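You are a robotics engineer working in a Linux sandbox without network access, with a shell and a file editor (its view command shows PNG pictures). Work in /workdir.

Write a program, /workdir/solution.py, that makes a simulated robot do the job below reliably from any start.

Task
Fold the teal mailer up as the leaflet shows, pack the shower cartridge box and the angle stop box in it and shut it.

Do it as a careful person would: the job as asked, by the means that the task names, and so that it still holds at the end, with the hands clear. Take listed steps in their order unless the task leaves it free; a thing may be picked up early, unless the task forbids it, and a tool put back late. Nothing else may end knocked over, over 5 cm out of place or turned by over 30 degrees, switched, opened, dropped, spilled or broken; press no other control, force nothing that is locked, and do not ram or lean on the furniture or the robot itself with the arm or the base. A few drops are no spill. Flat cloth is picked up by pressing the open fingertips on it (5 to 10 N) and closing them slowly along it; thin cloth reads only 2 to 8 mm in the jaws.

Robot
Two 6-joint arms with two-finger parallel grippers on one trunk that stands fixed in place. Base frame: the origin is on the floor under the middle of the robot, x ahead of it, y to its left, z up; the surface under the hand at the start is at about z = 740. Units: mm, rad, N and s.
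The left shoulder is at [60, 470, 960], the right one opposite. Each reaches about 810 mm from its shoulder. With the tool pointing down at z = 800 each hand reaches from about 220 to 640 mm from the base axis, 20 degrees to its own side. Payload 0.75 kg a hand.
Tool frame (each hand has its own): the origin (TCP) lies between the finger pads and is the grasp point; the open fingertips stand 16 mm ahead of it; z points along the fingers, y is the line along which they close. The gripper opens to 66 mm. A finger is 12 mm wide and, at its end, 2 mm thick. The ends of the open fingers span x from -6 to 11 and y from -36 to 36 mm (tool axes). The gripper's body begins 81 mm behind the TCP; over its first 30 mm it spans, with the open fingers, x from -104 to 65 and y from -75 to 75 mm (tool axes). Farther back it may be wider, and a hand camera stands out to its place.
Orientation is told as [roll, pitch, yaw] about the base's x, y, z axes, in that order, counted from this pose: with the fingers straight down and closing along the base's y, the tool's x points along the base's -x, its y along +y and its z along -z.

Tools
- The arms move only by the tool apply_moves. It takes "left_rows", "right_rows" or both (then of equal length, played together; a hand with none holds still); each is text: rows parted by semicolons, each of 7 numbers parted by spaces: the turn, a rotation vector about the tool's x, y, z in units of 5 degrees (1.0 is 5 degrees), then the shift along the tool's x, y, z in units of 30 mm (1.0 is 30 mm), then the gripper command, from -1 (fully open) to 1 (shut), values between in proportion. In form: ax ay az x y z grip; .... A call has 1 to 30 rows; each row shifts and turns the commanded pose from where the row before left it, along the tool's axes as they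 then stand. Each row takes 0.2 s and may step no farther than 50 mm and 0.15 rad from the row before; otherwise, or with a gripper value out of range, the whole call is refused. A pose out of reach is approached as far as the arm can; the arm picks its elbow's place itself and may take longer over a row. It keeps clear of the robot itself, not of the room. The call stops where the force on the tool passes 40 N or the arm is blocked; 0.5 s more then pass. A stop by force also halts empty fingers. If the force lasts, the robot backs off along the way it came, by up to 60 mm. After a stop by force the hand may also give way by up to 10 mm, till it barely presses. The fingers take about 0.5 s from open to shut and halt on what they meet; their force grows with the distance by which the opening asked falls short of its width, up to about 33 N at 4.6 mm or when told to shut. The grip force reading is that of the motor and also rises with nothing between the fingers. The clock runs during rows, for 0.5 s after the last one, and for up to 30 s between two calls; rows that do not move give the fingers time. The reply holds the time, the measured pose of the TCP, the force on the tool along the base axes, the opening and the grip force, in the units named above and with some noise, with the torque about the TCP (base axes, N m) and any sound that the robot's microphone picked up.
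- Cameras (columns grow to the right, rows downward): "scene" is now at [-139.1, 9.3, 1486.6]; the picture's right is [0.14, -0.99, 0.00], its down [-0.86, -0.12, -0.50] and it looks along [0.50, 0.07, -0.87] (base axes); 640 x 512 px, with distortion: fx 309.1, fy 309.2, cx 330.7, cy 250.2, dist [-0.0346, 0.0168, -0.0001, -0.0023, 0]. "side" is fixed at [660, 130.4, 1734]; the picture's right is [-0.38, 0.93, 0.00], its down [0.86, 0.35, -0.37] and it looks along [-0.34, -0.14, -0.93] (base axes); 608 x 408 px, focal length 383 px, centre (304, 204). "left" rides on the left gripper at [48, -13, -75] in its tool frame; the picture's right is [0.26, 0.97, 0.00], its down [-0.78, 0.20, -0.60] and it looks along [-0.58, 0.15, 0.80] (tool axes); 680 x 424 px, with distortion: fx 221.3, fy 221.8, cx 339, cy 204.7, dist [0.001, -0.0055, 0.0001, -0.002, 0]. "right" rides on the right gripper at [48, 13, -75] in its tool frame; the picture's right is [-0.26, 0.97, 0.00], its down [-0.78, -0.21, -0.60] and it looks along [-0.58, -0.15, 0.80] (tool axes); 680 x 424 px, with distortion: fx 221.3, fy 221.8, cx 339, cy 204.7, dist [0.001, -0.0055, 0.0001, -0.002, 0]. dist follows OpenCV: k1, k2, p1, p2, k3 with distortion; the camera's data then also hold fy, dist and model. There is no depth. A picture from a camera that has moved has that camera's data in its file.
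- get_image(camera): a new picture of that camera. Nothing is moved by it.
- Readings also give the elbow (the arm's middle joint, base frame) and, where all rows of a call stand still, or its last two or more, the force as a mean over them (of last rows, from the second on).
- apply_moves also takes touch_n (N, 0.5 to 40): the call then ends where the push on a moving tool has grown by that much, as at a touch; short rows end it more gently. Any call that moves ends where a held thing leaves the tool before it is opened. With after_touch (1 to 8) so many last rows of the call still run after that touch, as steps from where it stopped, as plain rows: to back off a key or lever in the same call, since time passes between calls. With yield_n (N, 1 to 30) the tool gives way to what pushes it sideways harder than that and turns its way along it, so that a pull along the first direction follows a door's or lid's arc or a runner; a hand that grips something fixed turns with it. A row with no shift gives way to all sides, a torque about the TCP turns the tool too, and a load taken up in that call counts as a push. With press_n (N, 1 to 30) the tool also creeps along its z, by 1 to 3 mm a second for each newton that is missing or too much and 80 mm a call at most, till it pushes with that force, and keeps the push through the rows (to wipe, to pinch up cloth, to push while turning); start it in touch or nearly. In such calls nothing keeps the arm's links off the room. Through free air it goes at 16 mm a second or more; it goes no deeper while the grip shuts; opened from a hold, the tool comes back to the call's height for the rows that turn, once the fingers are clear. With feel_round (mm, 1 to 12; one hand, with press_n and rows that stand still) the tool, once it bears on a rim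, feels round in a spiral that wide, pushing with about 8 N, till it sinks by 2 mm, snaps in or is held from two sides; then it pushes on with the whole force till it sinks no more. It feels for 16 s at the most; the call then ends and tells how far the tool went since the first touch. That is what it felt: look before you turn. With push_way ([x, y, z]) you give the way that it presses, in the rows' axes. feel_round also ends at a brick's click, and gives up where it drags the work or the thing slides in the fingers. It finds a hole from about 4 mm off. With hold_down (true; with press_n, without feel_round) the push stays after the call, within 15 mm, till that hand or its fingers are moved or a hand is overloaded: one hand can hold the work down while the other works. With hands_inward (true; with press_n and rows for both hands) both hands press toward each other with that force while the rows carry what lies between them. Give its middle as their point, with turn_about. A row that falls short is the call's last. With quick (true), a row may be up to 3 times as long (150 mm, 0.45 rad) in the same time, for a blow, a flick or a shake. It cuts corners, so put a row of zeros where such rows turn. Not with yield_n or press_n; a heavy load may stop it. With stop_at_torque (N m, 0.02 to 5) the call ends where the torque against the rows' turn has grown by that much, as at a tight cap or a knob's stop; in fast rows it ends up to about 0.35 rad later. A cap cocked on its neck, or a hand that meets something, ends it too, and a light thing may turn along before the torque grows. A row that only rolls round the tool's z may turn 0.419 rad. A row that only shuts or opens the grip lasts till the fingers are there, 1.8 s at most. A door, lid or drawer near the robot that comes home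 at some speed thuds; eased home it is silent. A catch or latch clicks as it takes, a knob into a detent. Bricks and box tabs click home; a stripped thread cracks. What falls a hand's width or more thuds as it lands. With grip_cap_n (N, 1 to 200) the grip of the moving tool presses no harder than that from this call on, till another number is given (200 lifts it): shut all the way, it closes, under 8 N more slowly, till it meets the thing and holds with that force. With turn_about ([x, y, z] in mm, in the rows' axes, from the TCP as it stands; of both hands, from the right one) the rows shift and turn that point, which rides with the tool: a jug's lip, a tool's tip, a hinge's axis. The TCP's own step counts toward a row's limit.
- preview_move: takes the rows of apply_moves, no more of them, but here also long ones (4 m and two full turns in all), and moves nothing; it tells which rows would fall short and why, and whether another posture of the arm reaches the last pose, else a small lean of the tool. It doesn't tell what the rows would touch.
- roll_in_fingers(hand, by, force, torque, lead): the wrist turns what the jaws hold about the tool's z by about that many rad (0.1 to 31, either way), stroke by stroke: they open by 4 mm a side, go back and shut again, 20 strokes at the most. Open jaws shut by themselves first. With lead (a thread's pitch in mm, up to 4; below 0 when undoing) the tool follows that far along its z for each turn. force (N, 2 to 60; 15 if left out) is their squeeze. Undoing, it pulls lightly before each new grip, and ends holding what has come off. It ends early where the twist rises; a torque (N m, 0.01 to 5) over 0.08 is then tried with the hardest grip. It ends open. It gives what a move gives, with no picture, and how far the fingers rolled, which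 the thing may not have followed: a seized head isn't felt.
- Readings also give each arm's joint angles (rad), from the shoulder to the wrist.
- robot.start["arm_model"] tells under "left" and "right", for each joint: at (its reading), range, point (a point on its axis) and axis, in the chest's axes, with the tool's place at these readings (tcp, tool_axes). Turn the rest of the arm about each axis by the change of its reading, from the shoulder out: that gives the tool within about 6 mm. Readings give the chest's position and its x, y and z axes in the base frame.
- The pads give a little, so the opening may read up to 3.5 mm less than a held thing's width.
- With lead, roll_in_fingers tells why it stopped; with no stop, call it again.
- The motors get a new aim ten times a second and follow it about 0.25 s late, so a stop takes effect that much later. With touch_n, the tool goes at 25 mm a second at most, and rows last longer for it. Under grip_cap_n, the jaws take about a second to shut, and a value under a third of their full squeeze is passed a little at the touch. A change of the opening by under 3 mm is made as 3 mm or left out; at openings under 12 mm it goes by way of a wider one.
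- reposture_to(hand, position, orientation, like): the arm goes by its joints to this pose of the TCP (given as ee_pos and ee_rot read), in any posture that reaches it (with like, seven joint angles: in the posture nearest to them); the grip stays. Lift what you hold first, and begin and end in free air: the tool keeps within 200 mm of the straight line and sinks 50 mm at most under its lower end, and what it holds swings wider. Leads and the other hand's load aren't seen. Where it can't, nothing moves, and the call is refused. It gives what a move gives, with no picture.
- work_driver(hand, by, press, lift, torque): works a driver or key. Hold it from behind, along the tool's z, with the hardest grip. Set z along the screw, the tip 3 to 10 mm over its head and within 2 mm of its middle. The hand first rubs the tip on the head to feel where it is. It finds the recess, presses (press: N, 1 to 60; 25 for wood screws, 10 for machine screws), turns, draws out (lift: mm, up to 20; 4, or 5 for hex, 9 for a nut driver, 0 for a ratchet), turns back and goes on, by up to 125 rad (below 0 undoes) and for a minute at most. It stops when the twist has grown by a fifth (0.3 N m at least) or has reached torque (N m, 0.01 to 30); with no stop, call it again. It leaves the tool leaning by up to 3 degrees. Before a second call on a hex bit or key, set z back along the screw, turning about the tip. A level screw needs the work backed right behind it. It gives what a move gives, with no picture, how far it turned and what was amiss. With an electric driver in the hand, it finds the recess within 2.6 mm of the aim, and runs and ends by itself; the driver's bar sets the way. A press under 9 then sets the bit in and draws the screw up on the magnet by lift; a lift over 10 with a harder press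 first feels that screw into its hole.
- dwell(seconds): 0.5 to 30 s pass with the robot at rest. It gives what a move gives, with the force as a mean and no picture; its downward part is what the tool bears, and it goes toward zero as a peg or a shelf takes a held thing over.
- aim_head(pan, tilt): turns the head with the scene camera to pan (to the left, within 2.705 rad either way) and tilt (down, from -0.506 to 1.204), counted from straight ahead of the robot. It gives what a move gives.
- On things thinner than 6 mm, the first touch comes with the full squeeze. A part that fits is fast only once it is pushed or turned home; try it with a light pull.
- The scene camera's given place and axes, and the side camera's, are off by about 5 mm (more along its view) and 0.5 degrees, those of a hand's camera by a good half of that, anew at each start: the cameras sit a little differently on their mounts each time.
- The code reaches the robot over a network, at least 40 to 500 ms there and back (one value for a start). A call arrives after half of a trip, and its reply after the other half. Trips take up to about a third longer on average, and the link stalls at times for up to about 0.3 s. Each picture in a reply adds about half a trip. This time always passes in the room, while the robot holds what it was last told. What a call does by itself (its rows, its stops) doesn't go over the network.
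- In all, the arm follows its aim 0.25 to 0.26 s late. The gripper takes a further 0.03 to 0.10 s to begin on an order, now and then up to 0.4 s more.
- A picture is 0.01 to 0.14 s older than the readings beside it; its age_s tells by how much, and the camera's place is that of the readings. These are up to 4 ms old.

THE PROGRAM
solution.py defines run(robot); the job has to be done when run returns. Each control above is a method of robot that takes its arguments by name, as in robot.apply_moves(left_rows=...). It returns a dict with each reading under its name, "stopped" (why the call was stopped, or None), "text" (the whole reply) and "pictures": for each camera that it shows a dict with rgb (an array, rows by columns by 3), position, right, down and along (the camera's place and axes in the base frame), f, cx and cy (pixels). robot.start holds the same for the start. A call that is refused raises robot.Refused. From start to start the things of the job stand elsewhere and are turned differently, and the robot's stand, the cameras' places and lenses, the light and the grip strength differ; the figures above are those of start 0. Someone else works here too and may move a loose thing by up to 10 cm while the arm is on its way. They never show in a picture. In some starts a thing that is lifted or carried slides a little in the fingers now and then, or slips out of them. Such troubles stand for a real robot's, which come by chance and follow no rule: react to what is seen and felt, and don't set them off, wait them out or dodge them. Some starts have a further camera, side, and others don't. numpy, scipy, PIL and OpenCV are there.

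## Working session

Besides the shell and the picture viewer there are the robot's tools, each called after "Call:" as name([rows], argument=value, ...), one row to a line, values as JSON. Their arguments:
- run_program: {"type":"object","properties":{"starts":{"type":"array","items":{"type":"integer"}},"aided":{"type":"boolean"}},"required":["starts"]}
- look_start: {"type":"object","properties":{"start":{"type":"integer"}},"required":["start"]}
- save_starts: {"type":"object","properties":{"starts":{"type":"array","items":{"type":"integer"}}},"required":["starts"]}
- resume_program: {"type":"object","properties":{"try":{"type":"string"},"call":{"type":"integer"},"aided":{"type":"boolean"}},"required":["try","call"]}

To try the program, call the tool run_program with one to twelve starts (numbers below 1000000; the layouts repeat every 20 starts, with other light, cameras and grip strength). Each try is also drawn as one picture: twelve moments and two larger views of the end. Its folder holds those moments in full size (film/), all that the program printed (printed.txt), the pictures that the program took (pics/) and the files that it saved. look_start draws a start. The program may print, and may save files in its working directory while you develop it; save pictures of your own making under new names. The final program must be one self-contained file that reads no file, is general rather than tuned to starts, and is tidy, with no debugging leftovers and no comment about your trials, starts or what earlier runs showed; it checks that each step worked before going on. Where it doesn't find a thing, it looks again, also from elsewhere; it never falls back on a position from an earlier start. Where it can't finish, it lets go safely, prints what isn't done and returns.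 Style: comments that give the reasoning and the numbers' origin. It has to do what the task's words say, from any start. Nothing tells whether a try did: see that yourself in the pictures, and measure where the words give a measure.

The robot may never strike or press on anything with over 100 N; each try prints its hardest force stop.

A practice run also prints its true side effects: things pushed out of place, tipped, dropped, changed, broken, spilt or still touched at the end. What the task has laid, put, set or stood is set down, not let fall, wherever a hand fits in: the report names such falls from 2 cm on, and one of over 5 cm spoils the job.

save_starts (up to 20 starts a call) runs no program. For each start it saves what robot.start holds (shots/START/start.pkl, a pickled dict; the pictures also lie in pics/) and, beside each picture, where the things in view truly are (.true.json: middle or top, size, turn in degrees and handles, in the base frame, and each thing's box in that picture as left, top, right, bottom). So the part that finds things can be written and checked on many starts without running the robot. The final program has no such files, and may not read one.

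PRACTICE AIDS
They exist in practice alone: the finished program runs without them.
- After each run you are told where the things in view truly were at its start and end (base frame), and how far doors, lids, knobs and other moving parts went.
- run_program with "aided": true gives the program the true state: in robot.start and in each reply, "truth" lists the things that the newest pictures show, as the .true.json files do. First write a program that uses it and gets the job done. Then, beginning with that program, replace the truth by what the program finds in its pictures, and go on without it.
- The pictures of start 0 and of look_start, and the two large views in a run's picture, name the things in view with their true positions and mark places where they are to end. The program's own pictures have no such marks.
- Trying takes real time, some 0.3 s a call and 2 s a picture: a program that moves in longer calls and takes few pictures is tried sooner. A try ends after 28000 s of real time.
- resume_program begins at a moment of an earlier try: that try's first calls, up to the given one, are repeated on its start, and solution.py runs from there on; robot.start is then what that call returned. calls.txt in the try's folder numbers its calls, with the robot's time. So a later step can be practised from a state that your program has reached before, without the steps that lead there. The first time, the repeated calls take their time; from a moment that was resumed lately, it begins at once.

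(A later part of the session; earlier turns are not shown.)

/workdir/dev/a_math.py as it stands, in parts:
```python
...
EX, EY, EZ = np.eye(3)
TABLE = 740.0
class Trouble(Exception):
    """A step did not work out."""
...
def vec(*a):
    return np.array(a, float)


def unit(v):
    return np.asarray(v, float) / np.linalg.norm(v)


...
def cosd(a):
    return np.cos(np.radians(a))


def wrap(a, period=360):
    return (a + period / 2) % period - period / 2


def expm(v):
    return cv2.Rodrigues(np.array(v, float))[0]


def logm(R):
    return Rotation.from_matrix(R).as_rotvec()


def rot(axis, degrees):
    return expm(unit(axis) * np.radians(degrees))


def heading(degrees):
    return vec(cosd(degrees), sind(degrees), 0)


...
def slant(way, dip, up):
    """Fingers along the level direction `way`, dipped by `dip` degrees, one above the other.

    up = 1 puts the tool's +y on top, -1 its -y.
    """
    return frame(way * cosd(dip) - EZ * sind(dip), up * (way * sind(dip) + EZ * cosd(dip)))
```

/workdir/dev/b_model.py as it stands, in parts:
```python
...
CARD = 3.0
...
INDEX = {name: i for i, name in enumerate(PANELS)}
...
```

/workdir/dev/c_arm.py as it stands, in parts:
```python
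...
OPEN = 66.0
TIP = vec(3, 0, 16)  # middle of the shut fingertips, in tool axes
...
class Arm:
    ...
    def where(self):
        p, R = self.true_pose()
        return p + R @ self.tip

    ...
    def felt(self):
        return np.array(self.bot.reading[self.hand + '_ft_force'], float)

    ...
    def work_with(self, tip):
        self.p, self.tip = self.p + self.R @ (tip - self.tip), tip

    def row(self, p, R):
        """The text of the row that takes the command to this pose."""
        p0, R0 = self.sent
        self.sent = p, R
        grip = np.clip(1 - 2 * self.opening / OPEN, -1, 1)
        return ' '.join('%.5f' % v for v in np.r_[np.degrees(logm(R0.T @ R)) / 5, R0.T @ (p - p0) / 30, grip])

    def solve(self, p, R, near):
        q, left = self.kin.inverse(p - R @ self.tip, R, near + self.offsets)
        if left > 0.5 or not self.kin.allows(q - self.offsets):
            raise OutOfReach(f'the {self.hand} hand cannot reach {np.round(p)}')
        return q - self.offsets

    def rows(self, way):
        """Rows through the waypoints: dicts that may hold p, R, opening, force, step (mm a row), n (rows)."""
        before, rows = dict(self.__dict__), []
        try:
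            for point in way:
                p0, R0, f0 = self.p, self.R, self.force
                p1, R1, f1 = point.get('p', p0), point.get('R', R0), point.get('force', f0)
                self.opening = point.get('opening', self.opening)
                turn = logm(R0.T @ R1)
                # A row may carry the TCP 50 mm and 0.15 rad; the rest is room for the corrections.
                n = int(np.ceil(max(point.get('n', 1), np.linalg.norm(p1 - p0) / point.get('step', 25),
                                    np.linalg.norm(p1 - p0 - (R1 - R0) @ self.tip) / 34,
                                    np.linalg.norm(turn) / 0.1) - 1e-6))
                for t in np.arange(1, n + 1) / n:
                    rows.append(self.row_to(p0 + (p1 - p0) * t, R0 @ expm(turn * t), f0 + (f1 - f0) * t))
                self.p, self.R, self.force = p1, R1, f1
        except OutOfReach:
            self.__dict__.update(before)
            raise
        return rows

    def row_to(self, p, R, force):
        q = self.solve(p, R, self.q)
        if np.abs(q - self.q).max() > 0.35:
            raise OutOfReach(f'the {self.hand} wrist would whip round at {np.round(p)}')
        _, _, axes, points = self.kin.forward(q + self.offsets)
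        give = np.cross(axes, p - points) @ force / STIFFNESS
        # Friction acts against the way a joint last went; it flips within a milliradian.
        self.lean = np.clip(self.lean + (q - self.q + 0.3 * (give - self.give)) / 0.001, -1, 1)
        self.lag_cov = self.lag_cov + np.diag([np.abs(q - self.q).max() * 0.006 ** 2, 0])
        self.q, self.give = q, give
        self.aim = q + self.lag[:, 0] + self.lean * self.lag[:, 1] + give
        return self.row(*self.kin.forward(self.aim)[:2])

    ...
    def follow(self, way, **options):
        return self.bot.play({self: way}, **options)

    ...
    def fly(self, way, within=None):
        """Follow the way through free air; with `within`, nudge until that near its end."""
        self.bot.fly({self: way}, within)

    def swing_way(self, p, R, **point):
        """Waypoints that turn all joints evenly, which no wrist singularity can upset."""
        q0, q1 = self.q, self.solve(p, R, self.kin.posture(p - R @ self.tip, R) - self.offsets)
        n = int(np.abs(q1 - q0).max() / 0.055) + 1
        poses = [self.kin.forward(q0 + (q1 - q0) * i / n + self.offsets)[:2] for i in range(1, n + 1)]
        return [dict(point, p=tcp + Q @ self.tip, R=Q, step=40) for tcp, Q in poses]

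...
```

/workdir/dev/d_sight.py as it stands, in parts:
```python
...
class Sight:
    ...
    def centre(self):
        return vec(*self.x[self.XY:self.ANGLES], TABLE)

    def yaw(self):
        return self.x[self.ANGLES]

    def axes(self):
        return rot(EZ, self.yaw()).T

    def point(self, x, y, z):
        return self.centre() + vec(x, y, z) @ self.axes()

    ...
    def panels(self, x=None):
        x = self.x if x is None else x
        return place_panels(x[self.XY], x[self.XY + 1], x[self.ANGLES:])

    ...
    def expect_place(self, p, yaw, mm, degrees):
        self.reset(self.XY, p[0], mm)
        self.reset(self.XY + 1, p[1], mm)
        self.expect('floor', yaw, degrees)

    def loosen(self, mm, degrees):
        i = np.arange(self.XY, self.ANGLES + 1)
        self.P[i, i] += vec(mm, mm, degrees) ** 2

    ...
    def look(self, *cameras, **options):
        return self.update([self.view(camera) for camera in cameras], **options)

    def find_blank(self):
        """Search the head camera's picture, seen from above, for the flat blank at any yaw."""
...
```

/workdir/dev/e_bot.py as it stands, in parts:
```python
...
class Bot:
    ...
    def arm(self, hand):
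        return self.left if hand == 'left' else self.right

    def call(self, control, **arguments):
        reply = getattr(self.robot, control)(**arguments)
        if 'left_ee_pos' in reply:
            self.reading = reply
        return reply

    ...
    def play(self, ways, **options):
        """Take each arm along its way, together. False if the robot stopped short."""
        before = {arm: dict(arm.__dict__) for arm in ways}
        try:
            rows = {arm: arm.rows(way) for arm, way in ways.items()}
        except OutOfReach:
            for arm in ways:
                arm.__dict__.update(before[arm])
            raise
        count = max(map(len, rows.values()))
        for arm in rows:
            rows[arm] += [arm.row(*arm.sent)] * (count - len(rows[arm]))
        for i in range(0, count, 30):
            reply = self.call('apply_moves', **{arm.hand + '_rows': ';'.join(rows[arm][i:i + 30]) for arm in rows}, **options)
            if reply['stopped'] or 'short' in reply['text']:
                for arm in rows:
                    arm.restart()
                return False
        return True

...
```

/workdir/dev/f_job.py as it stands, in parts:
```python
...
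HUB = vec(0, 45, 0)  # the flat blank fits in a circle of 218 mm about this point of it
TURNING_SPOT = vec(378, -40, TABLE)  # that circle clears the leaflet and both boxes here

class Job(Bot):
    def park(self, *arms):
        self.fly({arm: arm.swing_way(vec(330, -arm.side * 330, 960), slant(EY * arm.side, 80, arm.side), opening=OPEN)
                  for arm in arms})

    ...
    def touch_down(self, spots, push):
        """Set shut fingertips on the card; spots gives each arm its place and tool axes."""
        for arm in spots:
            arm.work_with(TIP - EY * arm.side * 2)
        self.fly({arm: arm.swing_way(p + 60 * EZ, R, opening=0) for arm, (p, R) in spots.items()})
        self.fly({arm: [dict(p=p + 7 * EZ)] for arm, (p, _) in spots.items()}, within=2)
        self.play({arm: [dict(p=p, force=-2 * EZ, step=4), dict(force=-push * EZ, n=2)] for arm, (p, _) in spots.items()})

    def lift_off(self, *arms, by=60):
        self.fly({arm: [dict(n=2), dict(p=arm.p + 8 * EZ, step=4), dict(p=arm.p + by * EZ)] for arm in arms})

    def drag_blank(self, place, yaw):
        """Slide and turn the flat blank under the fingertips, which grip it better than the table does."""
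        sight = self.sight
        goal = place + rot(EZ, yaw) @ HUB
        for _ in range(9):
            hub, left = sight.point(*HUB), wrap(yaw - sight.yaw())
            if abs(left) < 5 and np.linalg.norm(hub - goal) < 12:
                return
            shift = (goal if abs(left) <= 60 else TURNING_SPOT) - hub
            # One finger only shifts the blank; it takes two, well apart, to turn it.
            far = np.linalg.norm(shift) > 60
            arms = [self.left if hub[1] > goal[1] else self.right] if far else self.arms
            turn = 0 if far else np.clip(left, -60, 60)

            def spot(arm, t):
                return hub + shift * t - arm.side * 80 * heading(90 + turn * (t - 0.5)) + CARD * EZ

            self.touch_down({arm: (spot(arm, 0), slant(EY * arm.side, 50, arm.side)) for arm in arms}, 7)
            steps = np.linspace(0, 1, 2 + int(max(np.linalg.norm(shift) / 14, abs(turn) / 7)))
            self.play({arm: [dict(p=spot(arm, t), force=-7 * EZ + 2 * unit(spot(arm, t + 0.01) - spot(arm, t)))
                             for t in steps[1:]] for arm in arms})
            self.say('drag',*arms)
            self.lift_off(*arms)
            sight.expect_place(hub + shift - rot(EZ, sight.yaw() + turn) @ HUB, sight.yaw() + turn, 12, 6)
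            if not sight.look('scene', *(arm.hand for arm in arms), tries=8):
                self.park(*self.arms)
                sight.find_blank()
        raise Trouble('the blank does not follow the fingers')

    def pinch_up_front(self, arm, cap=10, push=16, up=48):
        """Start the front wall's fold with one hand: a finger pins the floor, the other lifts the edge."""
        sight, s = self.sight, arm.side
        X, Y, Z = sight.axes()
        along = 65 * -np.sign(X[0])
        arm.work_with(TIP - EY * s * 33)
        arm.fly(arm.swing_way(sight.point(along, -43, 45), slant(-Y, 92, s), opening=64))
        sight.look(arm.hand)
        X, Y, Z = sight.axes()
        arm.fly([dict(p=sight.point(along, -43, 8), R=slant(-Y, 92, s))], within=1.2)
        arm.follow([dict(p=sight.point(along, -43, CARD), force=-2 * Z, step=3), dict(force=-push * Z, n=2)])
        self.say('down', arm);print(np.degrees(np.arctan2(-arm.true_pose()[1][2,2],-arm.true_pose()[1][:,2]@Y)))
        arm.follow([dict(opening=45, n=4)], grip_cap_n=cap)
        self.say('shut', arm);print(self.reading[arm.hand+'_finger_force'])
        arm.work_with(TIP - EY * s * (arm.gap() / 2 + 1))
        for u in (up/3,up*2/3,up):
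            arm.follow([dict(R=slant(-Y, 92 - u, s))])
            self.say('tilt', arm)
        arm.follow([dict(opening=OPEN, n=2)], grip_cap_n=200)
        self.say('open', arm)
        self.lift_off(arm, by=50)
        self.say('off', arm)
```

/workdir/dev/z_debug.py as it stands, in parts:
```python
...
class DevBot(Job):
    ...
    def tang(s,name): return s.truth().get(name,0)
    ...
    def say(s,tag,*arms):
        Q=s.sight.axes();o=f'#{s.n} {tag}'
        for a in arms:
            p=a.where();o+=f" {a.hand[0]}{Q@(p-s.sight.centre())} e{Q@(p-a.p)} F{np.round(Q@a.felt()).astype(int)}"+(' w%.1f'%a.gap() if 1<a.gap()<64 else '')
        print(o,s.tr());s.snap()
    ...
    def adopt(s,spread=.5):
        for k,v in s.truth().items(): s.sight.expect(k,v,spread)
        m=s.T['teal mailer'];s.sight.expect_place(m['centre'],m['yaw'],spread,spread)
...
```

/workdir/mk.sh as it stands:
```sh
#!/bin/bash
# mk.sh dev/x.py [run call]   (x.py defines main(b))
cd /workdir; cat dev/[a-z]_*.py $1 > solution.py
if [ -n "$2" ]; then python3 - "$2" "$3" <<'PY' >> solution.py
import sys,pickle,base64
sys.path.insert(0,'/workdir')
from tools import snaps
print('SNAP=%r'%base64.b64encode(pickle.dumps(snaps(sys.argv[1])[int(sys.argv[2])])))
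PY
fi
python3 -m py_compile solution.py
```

View /workdir/pics/s.png

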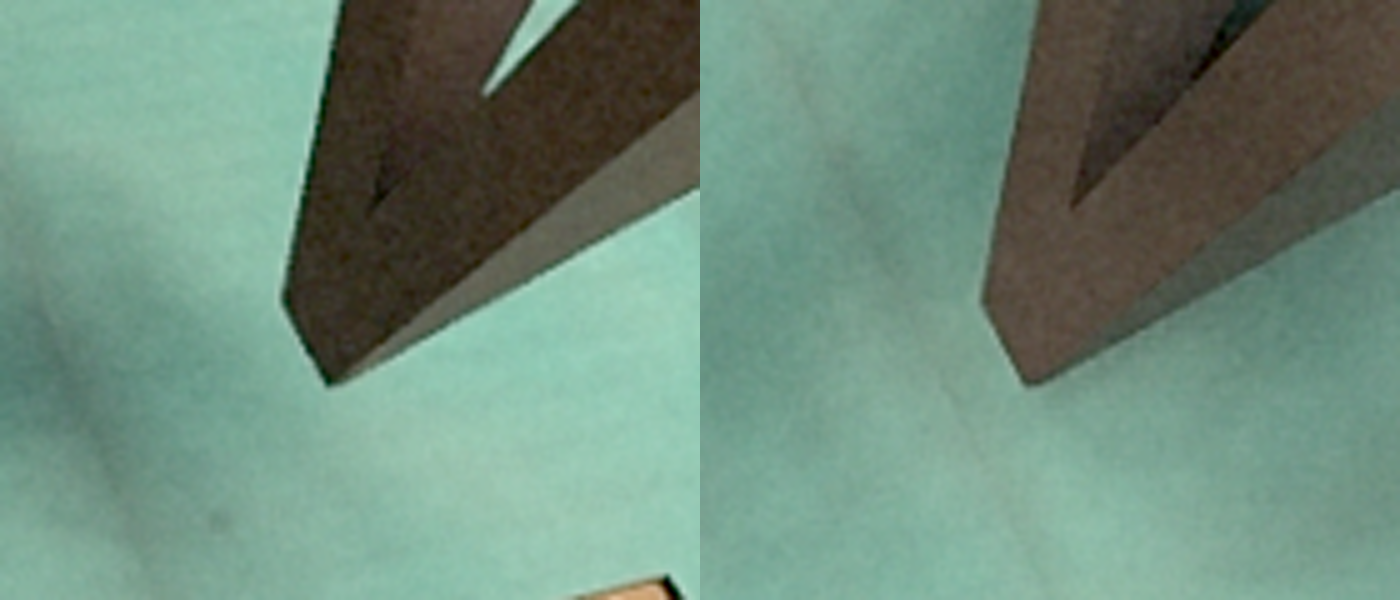

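```bash
cd /workdir
cat > dev/x5.py <<'E'
def main(b):
    S=b.sight;L,R=b.arms;a=R
    def M(): return np.array(b.T['teal mailer']['centre'][:2]+[b.T['teal mailer']['yaw']])
    sign=1
    for name,Rt,w,tip,N,step in (
        ('d50 slow',slant(EY,50,1),0,TIP-2*EY,6,2),
        ('d90 shut',slant(EY,90,1),0,TIP,6,8),
        ('d90 shut slow',slant(EY,90,1),0,TIP,6,2),
        ('d90 open',slant(EY,90,1),40,TIP,6,8),
        ('d75 shut',slant(EY,75,1),0,TIP-2*EY,6,8),
        ('d70 side+',slant(EY,70,1)@rot(EZ,90),40,TIP+6*EX,6,8),
        ('d45 side+',slant(EY,45,1)@rot(EZ,90),40,TIP+6*EX,6,8),
        ('d90 light',slant(EY,90,1),0,TIP,2,8),
        ):
        b.adopt();p=S.point(0,25,CARD)
        if name.endswith('+') and (Rt@EX)[2]>0: tip=TIP-6*EX
        a.work_with(tip)
        a.fly(a.swing_way(p+25*EZ,Rt,opening=w));a.fly([dict(p=p+5*EZ)],within=2)
        a.follow([dict(p=p,force=-2*EZ,step=3),dict(force=-N*EZ,n=2)])
        o=name
        for d in (-EX*30,EX*30,-EY*30,EY*30):
            m0,f0=M(),a.where();p=p+d
            a.follow([dict(p=p,force=-N*EZ+3*unit(d),step=step)])
            o+=f' | f{(a.where()-f0)@unit(d):.0f} m{(M()-m0)[:2]@unit(d)[:2]:.0f} N{a.felt()[2]:.0f} T{-a.felt()@unit(d):.0f}'
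        m0=M();b.lift_off(a,by=25);print(o,'off',M()-m0,b.T['teal mailer']['centre'][2])
E
./mk.sh dev/x5.py 016 38 && python3 dry.py 6
```

```text
dry ok ['END 102 M=(391 -81 741 y-11 t0)']
```

Call:
resume_program(try="016_start6", call=38, aided=true)

```text
start 6: the program ran to its end; ended at 218 s after 72 calls; force stops 0; side effects: none; picture: runs/018_start6/film.png
truly, at the start (base frame, mm): teal mailer middle [391.0, -81.0, 741.0], turned -11.0 degrees; shower cartridge box middle [489.0, 262.0, 757.0], turned -20.0 degrees; teal mailer inside top [392.0, -77.0, 743.0], turned -11.0 degrees; angle stop box middle [365.0, -397.0, 756.0], turned -121.0 degrees; teal mailer left lid wing middle [322.0, 89.0, 741.0], turned to 0.0 degrees (shut 90.0, open 0.0); teal mailer lid middle [420.0, 69.0, 741.0], turned to -0.0 degrees (shut 90.0, open 0.0); teal mailer left back ear middle [295.0, 15.0, 741.0], turned to 0.0 degrees (shut 90.0, open 0.0); teal mailer tuck flap middle [434.0, 139.0, 741.0], turned to -0.0 degrees (shut 90.0, open 0.0); teal mailer back wall middle [406.0, -5.0, 741.0], turned to -0.0 degrees (shut 90.0, open 0.0); teal mailer left outer wall middle [274.0, -58.0, 741.0], turned to -0.0 degrees (shut 90.0, open 0.0); teal mailer left wall top middle [246.0, -53.0, 741.0], turned to -0.0 degrees (shut 90.0, open 0.0); teal mailer right lid wing middle [519.0, 51.0, 741.0], turned to 0.0 degrees (shut 90.0, open 0.0); teal mailer left inner wall middle [219.0, -48.0, 741.0], turned to -0.0 degrees (shut 90.0, open 0.0); teal mailer right back ear middle [516.0, -27.0, 741.0], turned to 0.0 degrees (shut 90.0, open 0.0); teal mailer left front ear middle [267.0, -134.0, 741.0], turned to -0.0 degrees (shut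 90.0, open 0.0); teal mailer front wall middle [377.0, -156.0, 741.0], turned to 0.0 degrees (shut 90.0, open 0.0)
truly, at the end (base frame, mm): teal mailer middle [430.0, -34.0, 742.0], turned -12.0 degrees; shower cartridge box middle [489.0, 262.0, 757.0], turned -20.0 degrees; teal mailer inside top [431.0, -30.0, 743.0], turned -12.0 degrees; angle stop box middle [365.0, -397.0, 756.0], turned -121.0 degrees; teal mailer back wall middle [446.0, 42.0, 741.0], turned to 0.0 degrees (shut 90.0, open 0.0); teal mailer front wall middle [413.0, -109.0, 742.0], turned to 0.0 degrees (shut 90.0, open 0.0); teal mailer left outer wall middle [313.0, -8.0, 742.0], turned to 0.0 degrees (shut 90.0, open 0.0); teal mailer right outer wall middle [546.0, -59.0, 742.0], turned to 0.0 degrees (shut 90.0, open 0.0); teal mailer left back ear middle [336.0, 64.0, 742.0], turned to 0.1 degrees (shut 90.0, open 0.0); teal mailer right back ear middle [555.0, 16.0, 742.0], turned to 0.0 degrees (shut 90.0, open 0.0); teal mailer left front ear middle [304.0, -84.0, 742.0], turned to 0.0 degrees (shut 90.0, open 0.0); teal mailer right front ear middle [523.0, -132.0, 742.0], turned to 0.0 degrees (shut 90.0, open 0.0); teal mailer lid middle [462.0, 115.0, 742.0], turned to 0.0 degrees (shut 90.0, open 0.0); teal mailer left wall top middle [285.0, -2.0, 742.0], turned to -0.0 degrees (shut 90.0, open 0.0); teal mailer right wall top middle [574.0, -65.0, 742.0], turned to -0.0 degrees (shut 90.0, open 0.0); teal mailer left inner wall middle [258.0, 4.0, 742.0], turned to -0.0 degrees (shut 90.0, open 0.0)
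truly, parts that move: teal mailer left lid wing turns from 90 (shut) to 0 (open) degrees: 0 at the start, 0 to 0 on the way, 0 at the end; teal mailer lid turns from 90 (shut) to 0 (open) degrees: -0 at the start, -0 to -0 on the way, 0 at the end; teal mailer left back ear turns from 90 (shut) to 0 (open) degrees: 0 at the start, 0 to 0.1 on the way, 0.1 at the end; teal mailer tuck flap turns from 90 (shut) to 0 (open) degrees: -0 at the start, -0 to -0 on the way, -0 at the end; teal mailer back wall turns from 90 (shut) to 0 (open) degrees: -0 at the start, -0 to -0 on the way, 0 at the end; teal mailer left outer wall turns from 90 (shut) to 0 (open) degrees: -0 at the start, -0 to 0.1 on the way, 0 at the end; teal mailer left wall top turns from 90 (shut) to 0 (open) degrees: -0 at the start, -0 to -0 on the way, -0 at the end; teal mailer right lid wing turns from 90 (shut) to 0 (open) degrees: 0 at the start, 0 to 0 on the way, 0 at the end
d50 slow | f27 m22 N5 T5 | f25 m23 N10 T6 | f31 m25 N4 T4 | f27 m26 N9 T6 off [0. 1. 0.] 741.0
d90 shut | f28 m25 N6 T7 | f24 m22 N10 T7 | f32 m25 N5 T7 | f28 m24 N8 T8 off [0. 1. 0.] 741.0
d90 shut slow | f31 m29 N3 T5 | f29 m27 N8 T7 | f32 m27 N4 T7 | f31 m28 N7 T6 off [0. 2. 0.] 742.0
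d90 open | f29 m24 N4 T7 | f24 m22 N10 T9 | f33 m23 N4 T7 | f27 m23 N10 T9 off [0. 1. 0.] 742.0
d75 shut | f29 m22 N4 T6 | f25 m22 N9 T7 | f33 m25 N4 T6 | f26 m23 N10 T8 off [-1.  2.  0.] 742.0
d70 side+ | f30 m22 N4 T6 | f24 m20 N10 T9 | f35 m24 N3 T6 | f27 m25 N7 T7 off [0. 1. 0.] 742.0
d45 side+ | f28 m19 N4 T5 | f25 m21 N9 T7 | f33 m24 N3 T4 | f27 m27 N9 T6 off [0. 1. 0.] 742.0
TROUBLE the right hand cannot reach [435. -10. 768.]
END 110 M=(430 -34 742 y-12 t0)
```

```bash
cd /workdir
python3 - <<'E'
s=open('dev/f_job.py').read()
s=s.replace("max(np.linalg.norm(shift) / 14, abs(turn) / 7)","max(np.linalg.norm(shift) / 4, abs(turn) / 1.5)")
s=s[:s.index("    def pinch_up_front")]
open('dev/f_job.py','w').write(s)
E
cat > dev/x6.py <<'E'
def edge(S,beta):
    x=S.x.copy();e=min(beta,18)
    for n,v in (('back',beta),('lid',.55*e),('tuck',.13*e)): x[S.ANGLES+INDEX[n]]=v
    R,t,_,_=S.panels(x);i=INDEX['tuck']
    return R[i]@vec(0,247,.6)+t[i],R[i]
def main(b):
    S=b.sight;L,R=b.arms
    b.S['verbose']=1
    if b.n<=38:
        b.drag_blank(vec(385,-50,TABLE),-65)
        b.drag_blank(vec(385,-85,TABLE),0);b.say('dragged')
    X,Y,Z=S.axes()
    b.touch_down({R:(S.point(0,20,CARD),slant(Y,55,1))},9)
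    L.work_with(TIP-2*EY)
    L.fly(L.swing_way(S.point(0,258,50),slant(-Y,78,-1),opening=0))
    S.loosen(3,2);S.look('left','right');X,Y,Z=S.axes()
    L.fly([dict(p=S.point(0,256,4))],within=1.5)
    L.follow([dict(p=S.point(0,256,0),force=-2*Z,step=2),dict(p=S.point(0,247,0),force=-2*Z-2*Y,step=3),dict(force=-5*Y-Z,n=2)])
    b.say('at',L,R)
    last=0
    for top in (3,10,18,26,34,42):
        way=[]
        for beta in np.linspace(last,top,5)[1:]:
            p,Q=edge(S,beta);way.append(dict(p=p,force=Q@vec(0,-5,.5)))
        L.follow(way);last=top;b.say('up%d'%top,L,R)
        if top==18: b.call('dwell',seconds=5);b.say('wait',L,R)
    L.fly([dict(p=L.p+Q@vec(0,25,0),step=6)]);b.say('off',L,R)
    b.lift_off(R);b.say('free',R)
E
./mk.sh dev/x6.py 016 38 && python3 dry.py 6
```

```text
dry ok ['END 81 M=(391 -81 741 y-11 t0)']
```

Call:
resume_program(try="016_start6", call=38, aided=true)

```text
start 6: the program ran to its end; ended at 317 s after 119 calls; force stops 0; side effects: none; picture: runs/019_start6/film.png
truly, at the start (base frame, mm): teal mailer middle [391.0, -81.0, 741.0], turned -11.0 degrees; shower cartridge box middle [489.0, 262.0, 757.0], turned -20.0 degrees; teal mailer inside top [392.0, -77.0, 743.0], turned -11.0 degrees; angle stop box middle [365.0, -397.0, 756.0], turned -121.0 degrees; teal mailer left lid wing middle [322.0, 89.0, 741.0], turned to 0.0 degrees (shut 90.0, open 0.0); teal mailer lid middle [420.0, 69.0, 741.0], turned to -0.0 degrees (shut 90.0, open 0.0); teal mailer left back ear middle [295.0, 15.0, 741.0], turned to 0.0 degrees (shut 90.0, open 0.0); teal mailer tuck flap middle [434.0, 139.0, 741.0], turned to -0.0 degrees (shut 90.0, open 0.0); teal mailer back wall middle [406.0, -5.0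, 741.0], turned to -0.0 degrees (shut 90.0, open 0.0); teal mailer left outer wall middle [274.0, -58.0, 741.0], turned to -0.0 degrees (shut 90.0, open 0.0); teal mailer left wall top middle [246.0, -53.0, 741.0], turned to -0.0 degrees (shut 90.0, open 0.0); teal mailer right lid wing middle [519.0, 51.0, 741.0], turned to 0.0 degrees (shut 90.0, open 0.0); teal mailer left inner wall middle [219.0, -48.0, 741.0], turned to -0.0 degrees (shut 90.0, open 0.0); teal mailer right back ear middle [516.0, -27.0, 741.0], turned to 0.0 degrees (shut 90.0, open 0.0); teal mailer left front ear middle [267.0, -134.0, 741.0], turned to -0.0 degrees (shut 90.0, open 0.0); teal mailer front wall middle [377.0, -156.0, 741.0], turned to 0.0 degrees (shut 90.0, open 0.0)
truly, at the end (base frame, mm): teal mailer middle [410.0, -73.0, 742.0], turned -26.0 degrees; shower cartridge box middle [489.0, 262.0, 757.0], turned -20.0 degrees; teal mailer inside top [411.0, -69.0, 743.0], turned -26.0 degrees; angle stop box middle [365.0, -397.0, 756.0], turned -121.0 degrees; teal mailer front wall middle [375.0, -141.0, 742.0], turned to 0.0 degrees (shut 90.0, open 0.0); teal mailer right front ear middle [476.0, -190.0, 742.0], turned to 0.0 degrees (shut 90.0, open 0.0); teal mailer left lid wing middle [388.0, 109.0, 742.0], turned to 0.1 degrees (shut 90.0, open 0.0); teal mailer left front ear middle [276.0, -91.0, 742.0], turned to 0.0 degrees (shut 90.0, open 0.0); teal mailer right outer wall middle [516.0, -126.0, 742.0], turned to 0.0 degrees (shut 90.0, open 0.0); teal mailer tuck flap middle [510.0, 128.0, 742.0], turned to 0.0 degrees (shut 90.0, open 0.0); teal mailer right wall top middle [542.0, -138.0, 742.0], turned to -0.0 degrees (shut 90.0, open 0.0); teal mailer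 left back ear middle [343.0, 45.0, 742.0], turned to 0.1 degrees (shut 90.0, open 0.0); teal mailer right inner wall middle [567.0, -151.0, 742.0], turned to -0.0 degrees (shut 90.0, open 0.0); teal mailer lid middle [477.0, 64.0, 741.0], turned to 0.0 degrees (shut 90.0, open 0.0); teal mailer left outer wall middle [303.0, -20.0, 742.0], turned to 0.0 degrees (shut 90.0, open 0.0); teal mailer left wall top middle [277.0, -7.0, 742.0], turned to -0.0 degrees (shut 90.0, open 0.0)
truly, parts that move: teal mailer left lid wing turns from 90 (shut) to 0 (open) degrees: 0 at the start, 0 to 0.1 on the way, 0.1 at the end; teal mailer lid turns from 90 (shut) to 0 (open) degrees: -0 at the start, -0 to -0 on the way, 0 at the end; teal mailer left back ear turns from 90 (shut) to 0 (open) degrees: 0 at the start, 0 to 0.1 on the way, 0.1 at the end; teal mailer tuck flap turns from 90 (shut) to 0 (open) degrees: -0 at the start, -0 to -0 on the way, 0 at the end; teal mailer back wall turns from 90 (shut) to 0 (open) degrees: -0 at the start, -0 to -0 on the way, -0 at the end; teal mailer left outer wall turns from 90 (shut) to 0 (open) degrees: -0 at the start, -0 to -0 on the way, 0 at the end; teal mailer left wall top turns from 90 (shut) to 0 (open) degrees: -0 at the start, -0 to -0 on the way, -0 at the end; teal mailer right lid wing turns from 90 (shut) to 0 (open) degrees: 0 at the start, 0 to 0.1 on the way, 0.1 at the end
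#44 drag l[ 37.6 123.3   2.5] e[ -9.  -11.2  -0.5] F[-10   3  13] r[ 12.5 -22.3   2.9] e[ 9.2 -2.6 -0.1] F[5 0 6] M=(393 -79 741 y-13 t0)
   see#48 slr 53 0.08 d(-13.6 9.5 -54.0)
   see#50 s 562 0.90 d(-0.2 -1.7 -0.7)
#58 drag l[ 27.  121.9   2.4] e[-7.5 -9.8 -0.6] F[-10   1  11] r[  7.2 -26.7   3. ] e[ 5.9 -1.9 -0. ] F[6 1 4] M=(398 -78 741 y-16 t0)
   see#62 slr 43 0.06 d(-13.0 10.7 -52.0)
   see#64 s 574 0.91 d(-0.8 -2.2 0.1)
#72 drag l[ 18.8 122.9   2.4] e[ -7.6 -10.3  -0.6] F[-10   2  11] r[  8.6 -27.5   2.8] e[ 6.4 -2.6 -0.2] F[7 1 4] M=(398 -77 741 y-17 t0)
   see#76 slr 40 0.06 d(-10.7 11.5 -51.4)
   see#78 s 572 0.92 d(-0.2 -1.4 0.0)
#86 drag l[ 14.5 121.8   2.5] e[ -8.3 -11.1  -0.5] F[-9  1 10] r[  8.9 -28.7   3. ] e[ 5.9 -2.9 -0. ] F[6 2 2] M=(399 -77 741 y-18 t0)
   see#90 slr 37 0.05 d(-5.4 10.1 -48.3)
   see#92 s 582 0.93 d(-0.4 -1.9 -0.2)
#98 drag l[  9.7 118.2   2.3] e[ -7.9 -14.2  -0.7] F[-10   1  13] r[ 10.3 -31.2   3. ] e[ 7.4 -4.3 -0. ] F[5 3 4] M=(400 -77 741 y-19 t0)
   see#102 slr 37 0.05 d(-14.3 41.0 -44.8)
   see#104 s 591 0.94 d(-0.5 -1.8 -0.4)
#112 drag l[  4.7 121.4   2.2] e[ -8.1 -12.   -0.8] F[-9  0 12] r[  8.1 -29.5   2.8] e[ 4.8 -3.2 -0.2] F[6 2 4] M=(402 -77 741 y-21 t0)
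   see#116 slr 92 0.14 d(-41.0 27.4 -30.3)
   see#118 s 597 0.96 d(-0.6 -2.2 0.2)
#125 drag l[ -4.6 117.9   2.3] e[ -8.  -13.3  -0.7] F[-10  -1  12] r[  8.9 -30.6   2.9] e[ 5.  -1.8 -0.1] F[6 3 3] M=(406 -76 741 y-24 t0)
   see#129 slr 111 0.16 d(-39.9 28.6 -29.6)
   see#131 s 599 0.97 d(-0.9 -2.0 0.1)
#138 drag l[-15.9 117.2   2.5] e[ -7.6 -12.6  -0.5] F[-9 -2 10] r[  9.9 -32.4   2.9] e[ 4.6 -2.7 -0.1] F[5 3 3] M=(408 -75 741 y-26 t0)
   see#142 slr 121 0.17 d(-41.0 21.2 -28.3)
   see#144 s 614 0.98 d(-0.3 -2.2 -0.1)
#151 drag l[-18.3 117.4   2.2] e[-4.8 -9.3 -0.8] F[-9 -2 10] r[ 12.2 -33.8   2.9] e[ 7.  -1.6 -0.1] F[5 4 4] M=(410 -73 741 y-26 t0)
   see#155 slr 123 0.17 d(-44.0 22.4 -29.3)
   see#157 s 613 0.98 d(-1.1 -1.3 -0.7)
TROUBLE the blank does not follow the fingers
END 157 M=(410 -73 742 y-26 t0)
```

```bash
cd /workdir
python3 - <<'E'
s=open('dev/f_job.py').read()
s=s[:s.index("    def drag_blank")]
s=s.replace("TURNING_SPOT =","""# Pairs of spots on small outer flaps, opposite each other.
FAR_SPOTS = [((-182, 0), (182, 0)), ((0, 230), (0, -85)), ((-116, -76), (106, 165)), ((116, -76), (-106, 165))]
TURNING_SPOT =""")
s+='''    def drag_blank(self, place, yaw):
        """Slide and turn the flat blank under the fingertips, which grip it better than the table does."""
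        sight = self.sight
        goal = place + rot(EZ, yaw) @ HUB
        for _ in range(4):
            hub, left = sight.point(*HUB), wrap(yaw - sight.yaw())
            if abs(left) < 5 and np.linalg.norm(hub - goal) < 12:
                return
            shift = (goal if abs(left) <= 60 else TURNING_SPOT) - hub
            # One finger only shifts the blank; it takes two, far apart, to turn it.
            if np.linalg.norm(shift) > 60 or abs(left) < 5:
                turn, spots = 0, {self.left if hub[1] > goal[1] else self.right: hub + CARD * EZ}
            else:
                turn = np.clip(left, -60, 60)
                pairs = [[sight.point(*spot, CARD) for spot in pair[::way]] for pair in FAR_SPOTS for way in (1, -1)]
                spots = dict(zip(self.arms, max(pairs, key=lambda p: unit(p[0] - p[1]) @ heading(90 - turn / 2))))

            def carried(p, t):
                return hub + shift * t + rot(EZ, turn * t) @ (p - hub)

            self.touch_down({arm: (p, slant(EY * arm.side, 60, arm.side)) for arm, p in spots.items()}, 5)
            steps = np.linspace(0, 1, 2 + int(max(np.linalg.norm(shift) / 6, abs(turn) / 2)))
            self.play({arm: [dict(p=carried(p, t), force=-5 * EZ + 3 * unit(carried(p, t + 0.01) - carried(p, t)))
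                             for t in steps[1:]] for arm, p in spots.items()})
            self.say('drag', *spots)
            self.lift_off(*spots)
            sight.expect_place(carried(sight.centre(), 0.9), sight.yaw() + turn * 0.9, 12, 6)
            if not sight.look('scene', *(arm.hand for arm in spots), tries=8):
                self.park(*self.arms)
                sight.find_blank()
        raise Trouble('the blank does not follow the fingers')
'''
open('dev/f_job.py','w').write(s)
s=open('dev/x6.py').read()
s=s.replace("""        b.drag_blank(vec(385,-50,TABLE),-65)
        b.drag_blank(vec(385,-85,TABLE),0);b.say('dragged')""","""        for p,y in ((vec(360,-60,TABLE),-55),(vec(385,-85,TABLE),0)):
            try: b.drag_blank(p,y)
            except Trouble as e: print(e)
        b.say('dragged')""")
open('dev/x6.py','w').write(s)
E
./mk.sh dev/x6.py 016 38 && python3 dry.py 6
```

```text
dry ok ['END 79 M=(391 -81 741 y-11 t0)']
```

Call:
resume_program(try="016_start6", call=38, aided=true)

```text
start 6: the program ran to its end; ended at 195 s after 76 calls; force stops 0; side effects: none; picture: runs/020_start6/film.png
truly, at the start (base frame, mm): teal mailer middle [391.0, -81.0, 741.0], turned -11.0 degrees; shower cartridge box middle [489.0, 262.0, 757.0], turned -20.0 degrees; teal mailer inside top [392.0, -77.0, 743.0], turned -11.0 degrees; angle stop box middle [365.0, -397.0, 756.0], turned -121.0 degrees; teal mailer left lid wing middle [322.0, 89.0, 741.0], turned to 0.0 degrees (shut 90.0, open 0.0); teal mailer lid middle [420.0, 69.0, 741.0], turned to -0.0 degrees (shut 90.0, open 0.0); teal mailer left back ear middle [295.0, 15.0, 741.0], turned to 0.0 degrees (shut 90.0, open 0.0); teal mailer tuck flap middle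 [434.0, 139.0, 741.0], turned to -0.0 degrees (shut 90.0, open 0.0); teal mailer back wall middle [406.0, -5.0, 741.0], turned to -0.0 degrees (shut 90.0, open 0.0); teal mailer left outer wall middle [274.0, -58.0, 741.0], turned to -0.0 degrees (shut 90.0, open 0.0); teal mailer left wall top middle [246.0, -53.0, 741.0], turned to -0.0 degrees (shut 90.0, open 0.0); teal mailer right lid wing middle [519.0, 51.0, 741.0], turned to 0.0 degrees (shut 90.0, open 0.0); teal mailer left inner wall middle [219.0, -48.0, 741.0], turned to -0.0 degrees (shut 90.0, open 0.0); teal mailer right back ear middle [516.0, -27.0, 741.0], turned to 0.0 degrees (shut 90.0, open 0.0); teal mailer left front ear middle [267.0, -134.0, 741.0], turned to -0.0 degrees (shut 90.0, open 0.0); teal mailer front wall middle [377.0, -156.0, 741.0], turned to 0.0 degrees (shut 90.0, open 0.0)
truly, at the end (base frame, mm): teal mailer middle [394.0, -83.0, 741.0], turned -3.0 degrees; shower cartridge box middle [489.0, 262.0, 757.0], turned -20.0 degrees; teal mailer inside top [394.0, -79.0, 743.0], turned -3.0 degrees; angle stop box middle [365.0, -397.0, 756.0], turned -121.0 degrees; teal mailer back wall middle [399.0, -6.0, 742.0], turned to 0.1 degrees (shut 90.0, open 0.0); teal mailer front wall middle [389.0, -160.0, 742.0], turned to 0.0 degrees (shut 90.0, open 0.0); teal mailer right outer wall middle [513.0, -90.0, 742.0], turned to 0.0 degrees (shut 90.0, open 0.0); teal mailer left outer wall middle [275.0, -76.0, 742.0], turned to 0.0 degrees (shut 90.0, open 0.0); teal mailer right back ear middle [510.0, -14.0, 742.0], turned to 0.0 degrees (shut 90.0, open 0.0); teal mailer left back ear middle [286.0, -1.0, 742.0], turned to 0.0 degrees (shut 90.0, open 0.0); teal mailer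 lid middle [403.0, 69.0, 742.0], turned to -0.2 degrees (shut 90.0, open 0.0); teal mailer right front ear middle [501.0, -165.0, 742.0], turned to 0.0 degrees (shut 90.0, open 0.0); teal mailer left front ear middle [277.0, -152.0, 742.0], turned to 0.0 degrees (shut 90.0, open 0.0); teal mailer right wall top middle [541.0, -92.0, 742.0], turned to -0.0 degrees (shut 90.0, open 0.0); teal mailer left wall top middle [246.0, -74.0, 742.0], turned to -0.0 degrees (shut 90.0, open 0.0); teal mailer tuck flap middle [408.0, 141.0, 742.0], turned to 0.8 degrees (shut 90.0, open 0.0)
truly, parts that move: teal mailer left lid wing turns from 90 (shut) to 0 (open) degrees: 0 at the start, 0 to 0.1 on the way, 0.1 at the end; teal mailer lid turns from 90 (shut) to 0 (open) degrees: -0 at the start, -0.2 to 2.6 on the way, -0.2 at the end; teal mailer left back ear turns from 90 (shut) to 0 (open) degrees: 0 at the start, 0 to 0 on the way, 0 at the end; teal mailer tuck flap turns from 90 (shut) to 0 (open) degrees: -0 at the start, -0 to 0.8 on the way, 0.8 at the end; teal mailer back wall turns from 90 (shut) to 0 (open) degrees: -0 at the start, -0 to 2.6 on the way, 0.1 at the end; teal mailer left outer wall turns from 90 (shut) to 0 (open) degrees: -0 at the start, -0 to -0 on the way, 0 at the end; teal mailer left wall top turns from 90 (shut) to 0 (open) degrees: -0 at the start, -0 to -0 on the way, -0 at the end; teal mailer right lid wing turns from 90 (shut) to 0 (open) degrees: 0 at the start, 0 to 0 on the way, 0 at the end
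#44 drag l[  3.9 208.1   2.5] e[ 0.3 -0.4 -0.5] F[-7  2  8] r[  -2.9 -119.3    3. ] e[-0.2 -0.3 -0. ] F[5 2 3] M=(371 -66 742 y-48 t0)
   see#48 slr 746 0.92 d(-1.5 -1.5 -0.2)
#55 drag l[-97.  173.3   2.5] e[-0.2 -0.4 -0.5] F[-5 -2  6] r[ 93.3 -91.1   3.1] e[-1.7  0.8  0.1] F[3 5 2] M=(366 -61 742 y-53 t0)
   see#59 slr 740 0.92 d(-2.0 -0.7 0.0)
#66 drag l[-169.2   10.8   -0.7] e[-4.8 -6.7 -3.7] F[ 0  0 -2] r[161.7  51.2   3.1] e[-0.1  1.7  0.1] F[ 0 -9  8] M=(395 -66 742 y-15 t0)
   see#70 slr 596 0.88 d(-1.6 -1.6 -0.3)
#74 drag l[-65.3 200.9   2.5] e[-0.9 -1.9 -0.5] F[5 0 1] r[  18.  -100.9    3. ] e[-1.  0. -0.] F[-6 -2  9] M=(395 -80 742 y-7 t0)
   see#78 slr 698 0.88 d(-1.7 -1.3 -0.5)
#83 drag l[-39.2 223.6   2.2] e[-1.2  0.3 -0.8] F[ 5 -1  3] r[  2.5 -88.2   2.9] e[-0.9  0.8 -0.1] F[-6 -1  8] M=(393 -83 742 y-5 t0)
   see#87 slr 696 0.89 d(-1.6 -1.2 -0.4)
#92 drag l[-28.2 228.    2.5] e[-0.4  0.3 -0.5] F[6 0 2] r[  1.2 -85.1   2.8] e[-0.4  0.9 -0.2] F[-6 -1  7] M=(392 -84 742 y-4 t0)
   see#96 slr 701 0.89 d(-1.8 -0.8 0.1)
the blank does not follow the fingers
#96 dragged 
   see#103 lr 153 0.85 d(-2.0 -1.2 -1.0)
#105 at l[ -0.8 245.    1.1] e[-0.8 -2.   1.1] F[-2  5  0] r[-1.6 19.5  2.7] e[-0.7  0.1 -0.3] F[-2 -1 15] M=(393 -83 741 y-3 t0)
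#106 up3 l[ -0.6 244.5  16. ] e[-0.6 -2.   0.7] F[ 1  4 -4] r[-1.5 19.4  2.8] e[-0.7  0.  -0.2] F[-1 -1 15] lid=3 back=3
#107 up10 l[ -6.5 231.   49.8] e[-6.5 -9.9  0.7] F[ 0  1 -3] r[-1.6 19.5  2.7] e[-0.7  0.1 -0.3] F[-2 -1 15] lid=0 tuck=1 back=0
#108 up18 l[ -7.4 219.9  84.8] e[-7.4 -7.3 -0.9] F[ 0  0 -3] r[-1.6 19.5  2.7] e[-0.7  0.1 -0.3] F[-1 -2 14] 
#109 wait l[ -6.6 219.2  86.5] e[-6.6 -8.1  0.8] F[ 1 -1 -2] r[-1.5 19.5  2.7] e[-0.7  0.1 -0.3] F[-1 -1 15] 
#110 up26 l[ -6.8 208.6 107.3] e[-6.8 -5.3 -2.1] F[ 0  0 -2] r[-1.5 19.5  2.7] e[-0.7  0.1 -0.3] F[-2 -2 14] 
#111 up34 l[ -7.  192.5 127. ] e[-7.  -4.8 -3.9] F[-4  4  0] r[-1.5 19.5  2.7] e[-0.7  0.1 -0.3] F[-2  0 14] 
#112 up42 l[ -6.8 175.2 143.7] e[-6.8 -2.7 -6.2] F[-3  4 -1] r[-1.5 19.5  2.8] e[-0.7  0.2 -0.2] F[-2 -1 14] 
#113 off l[ -0.2 194.2 168.9] e[-0.2  1.8 -1.3] F[ 5 -4 -1] r[-1.4 19.6  2.8] e[-0.6  0.2 -0.2] F[-2 -2 13] 
#114 free r[-0.4 19.2 61. ] e[ 0.4 -0.2 -2. ] F[ 1  1 -3] M=(394 -83 741 y-3 t0)
END 114 tuck=1 M=(394 -83 741 y-3 t0)
```

```bash
cd /workdir
cat > dev/x7.py <<'E'
def edge(S,beta):
    x=S.x.copy();e=min(beta,18)
    for n,v in (('back',beta),('lid',.5*e),('tuck',.11*e)): x[S.ANGLES+INDEX[n]]=v
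    R,t,_,_=S.panels(x);i=INDEX['tuck']
    return R[i]@vec(0,247,.6)+t[i],R[i]
def main(b):
    S=b.sight;L,R=b.arms
    for name,dip,w,side,F in (('shut78',78,0,0,9),('open80',80,40,0,9),('open55',55,40,0,9),('open80',80,40,0,5),('side88',88,40,1,9),('open80',80,40,0,13)):
        b.adopt();X,Y,Z=S.axes()
        Rt=slant(-Y,dip,-1)
        if side: Rt=Rt@rot(EZ,90);L.work_with(TIP+6*EX*np.sign(-Y@Rt[:,0]))
        else: L.work_with(TIP+EY*(w/2 if w else -2))
        L.fly(L.swing_way(S.point(0,257,30),Rt,opening=w))
        L.fly([dict(p=S.point(0,256,5))],within=1.5)
        z=2*cosd(dip)
        L.follow([dict(p=S.point(0,256,z),force=-3*Z,step=2),dict(p=S.point(0,247,z),force=-3*Z-3*Y,step=3)])
        b.play({L:[dict(force=-F*Y-2*Z,n=2)],R:[dict(force=-11*Z+F*.4*Y,n=2)]})
        b.say(f'{name} F{F}',L,R)
        way=[]
        for beta in (3,8,13):
            p,Q=edge(S,beta);way.append(dict(p=p,force=Q@vec(0,-F,.5),step=40))
        L.follow(way);b.say('  up',L);t0=b.reading['time_s']
        for i in range(8):
            if b.tang('back')<2: break
            b.call('dwell',seconds=.5+i//3)
        b.say('  held %.1f'%(b.reading['time_s']-t0),L)
        b.fly({L:[dict(p=L.p+Q@vec(0,25,0))]});R.follow([dict(force=-11*Z)])
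E
./mk.sh dev/x7.py 020 102 && python3 dry.py 6
```

```text
dry ok ['END 144 M=(393 -83 741 y-3 t0)']REFUSED 143 [-0.5  0.1 -0.3 -0.4  1.9 -0.4 -0.2]
```

```bash
cd /workdir && python3 - <<'E'
s=open('dev/c_arm.py').read()
old=s[s.index("    def row(self, p, R):"):s.index("    def solve(self")]
new='''    def command(self, p, R):
        """The rows, mostly one, that take the command to this pose within a row's limits."""
        p0, R0 = self.sent
        self.sent = p, R
        turn, grip = logm(R0.T @ R), np.clip(1 - 2 * self.opening / OPEN, -1, 1)
        n = int(max(np.linalg.norm(p - p0) / 49, np.linalg.norm(turn) / 0.147)) + 1
        rows = [np.r_[np.degrees(turn) / 5 / n, (p - p0) @ R0 @ expm(turn * i / n) / 30 / n, grip] for i in range(n)]
        return [' '.join('%.5f' % v for v in row) for row in rows]

'''
s=s.replace(old,new).replace("rows.append(self.row_to(p0 + (p1 - p0) * t, R0 @ expm(turn * t), f0 + (f1 - f0) * t))","rows += self.step_to(p0 + (p1 - p0) * t, R0 @ expm(turn * t), f0 + (f1 - f0) * t)").replace("def row_to(","def step_to(").replace("return self.row(*self.kin","return self.command(*self.kin")
open('dev/c_arm.py','w').write(s)
s=open('dev/e_bot.py').read()
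s=s.replace("[arm.row(*arm.sent)] * (count","arm.command(*arm.sent) * (count")
open('dev/e_bot.py','w').write(s)
E
./mk.sh dev/x7.py 020 102 && python3 dry.py 6
```

```text
dry ok ['END 144 M=(393 -83 741 y-3 t0)']
```

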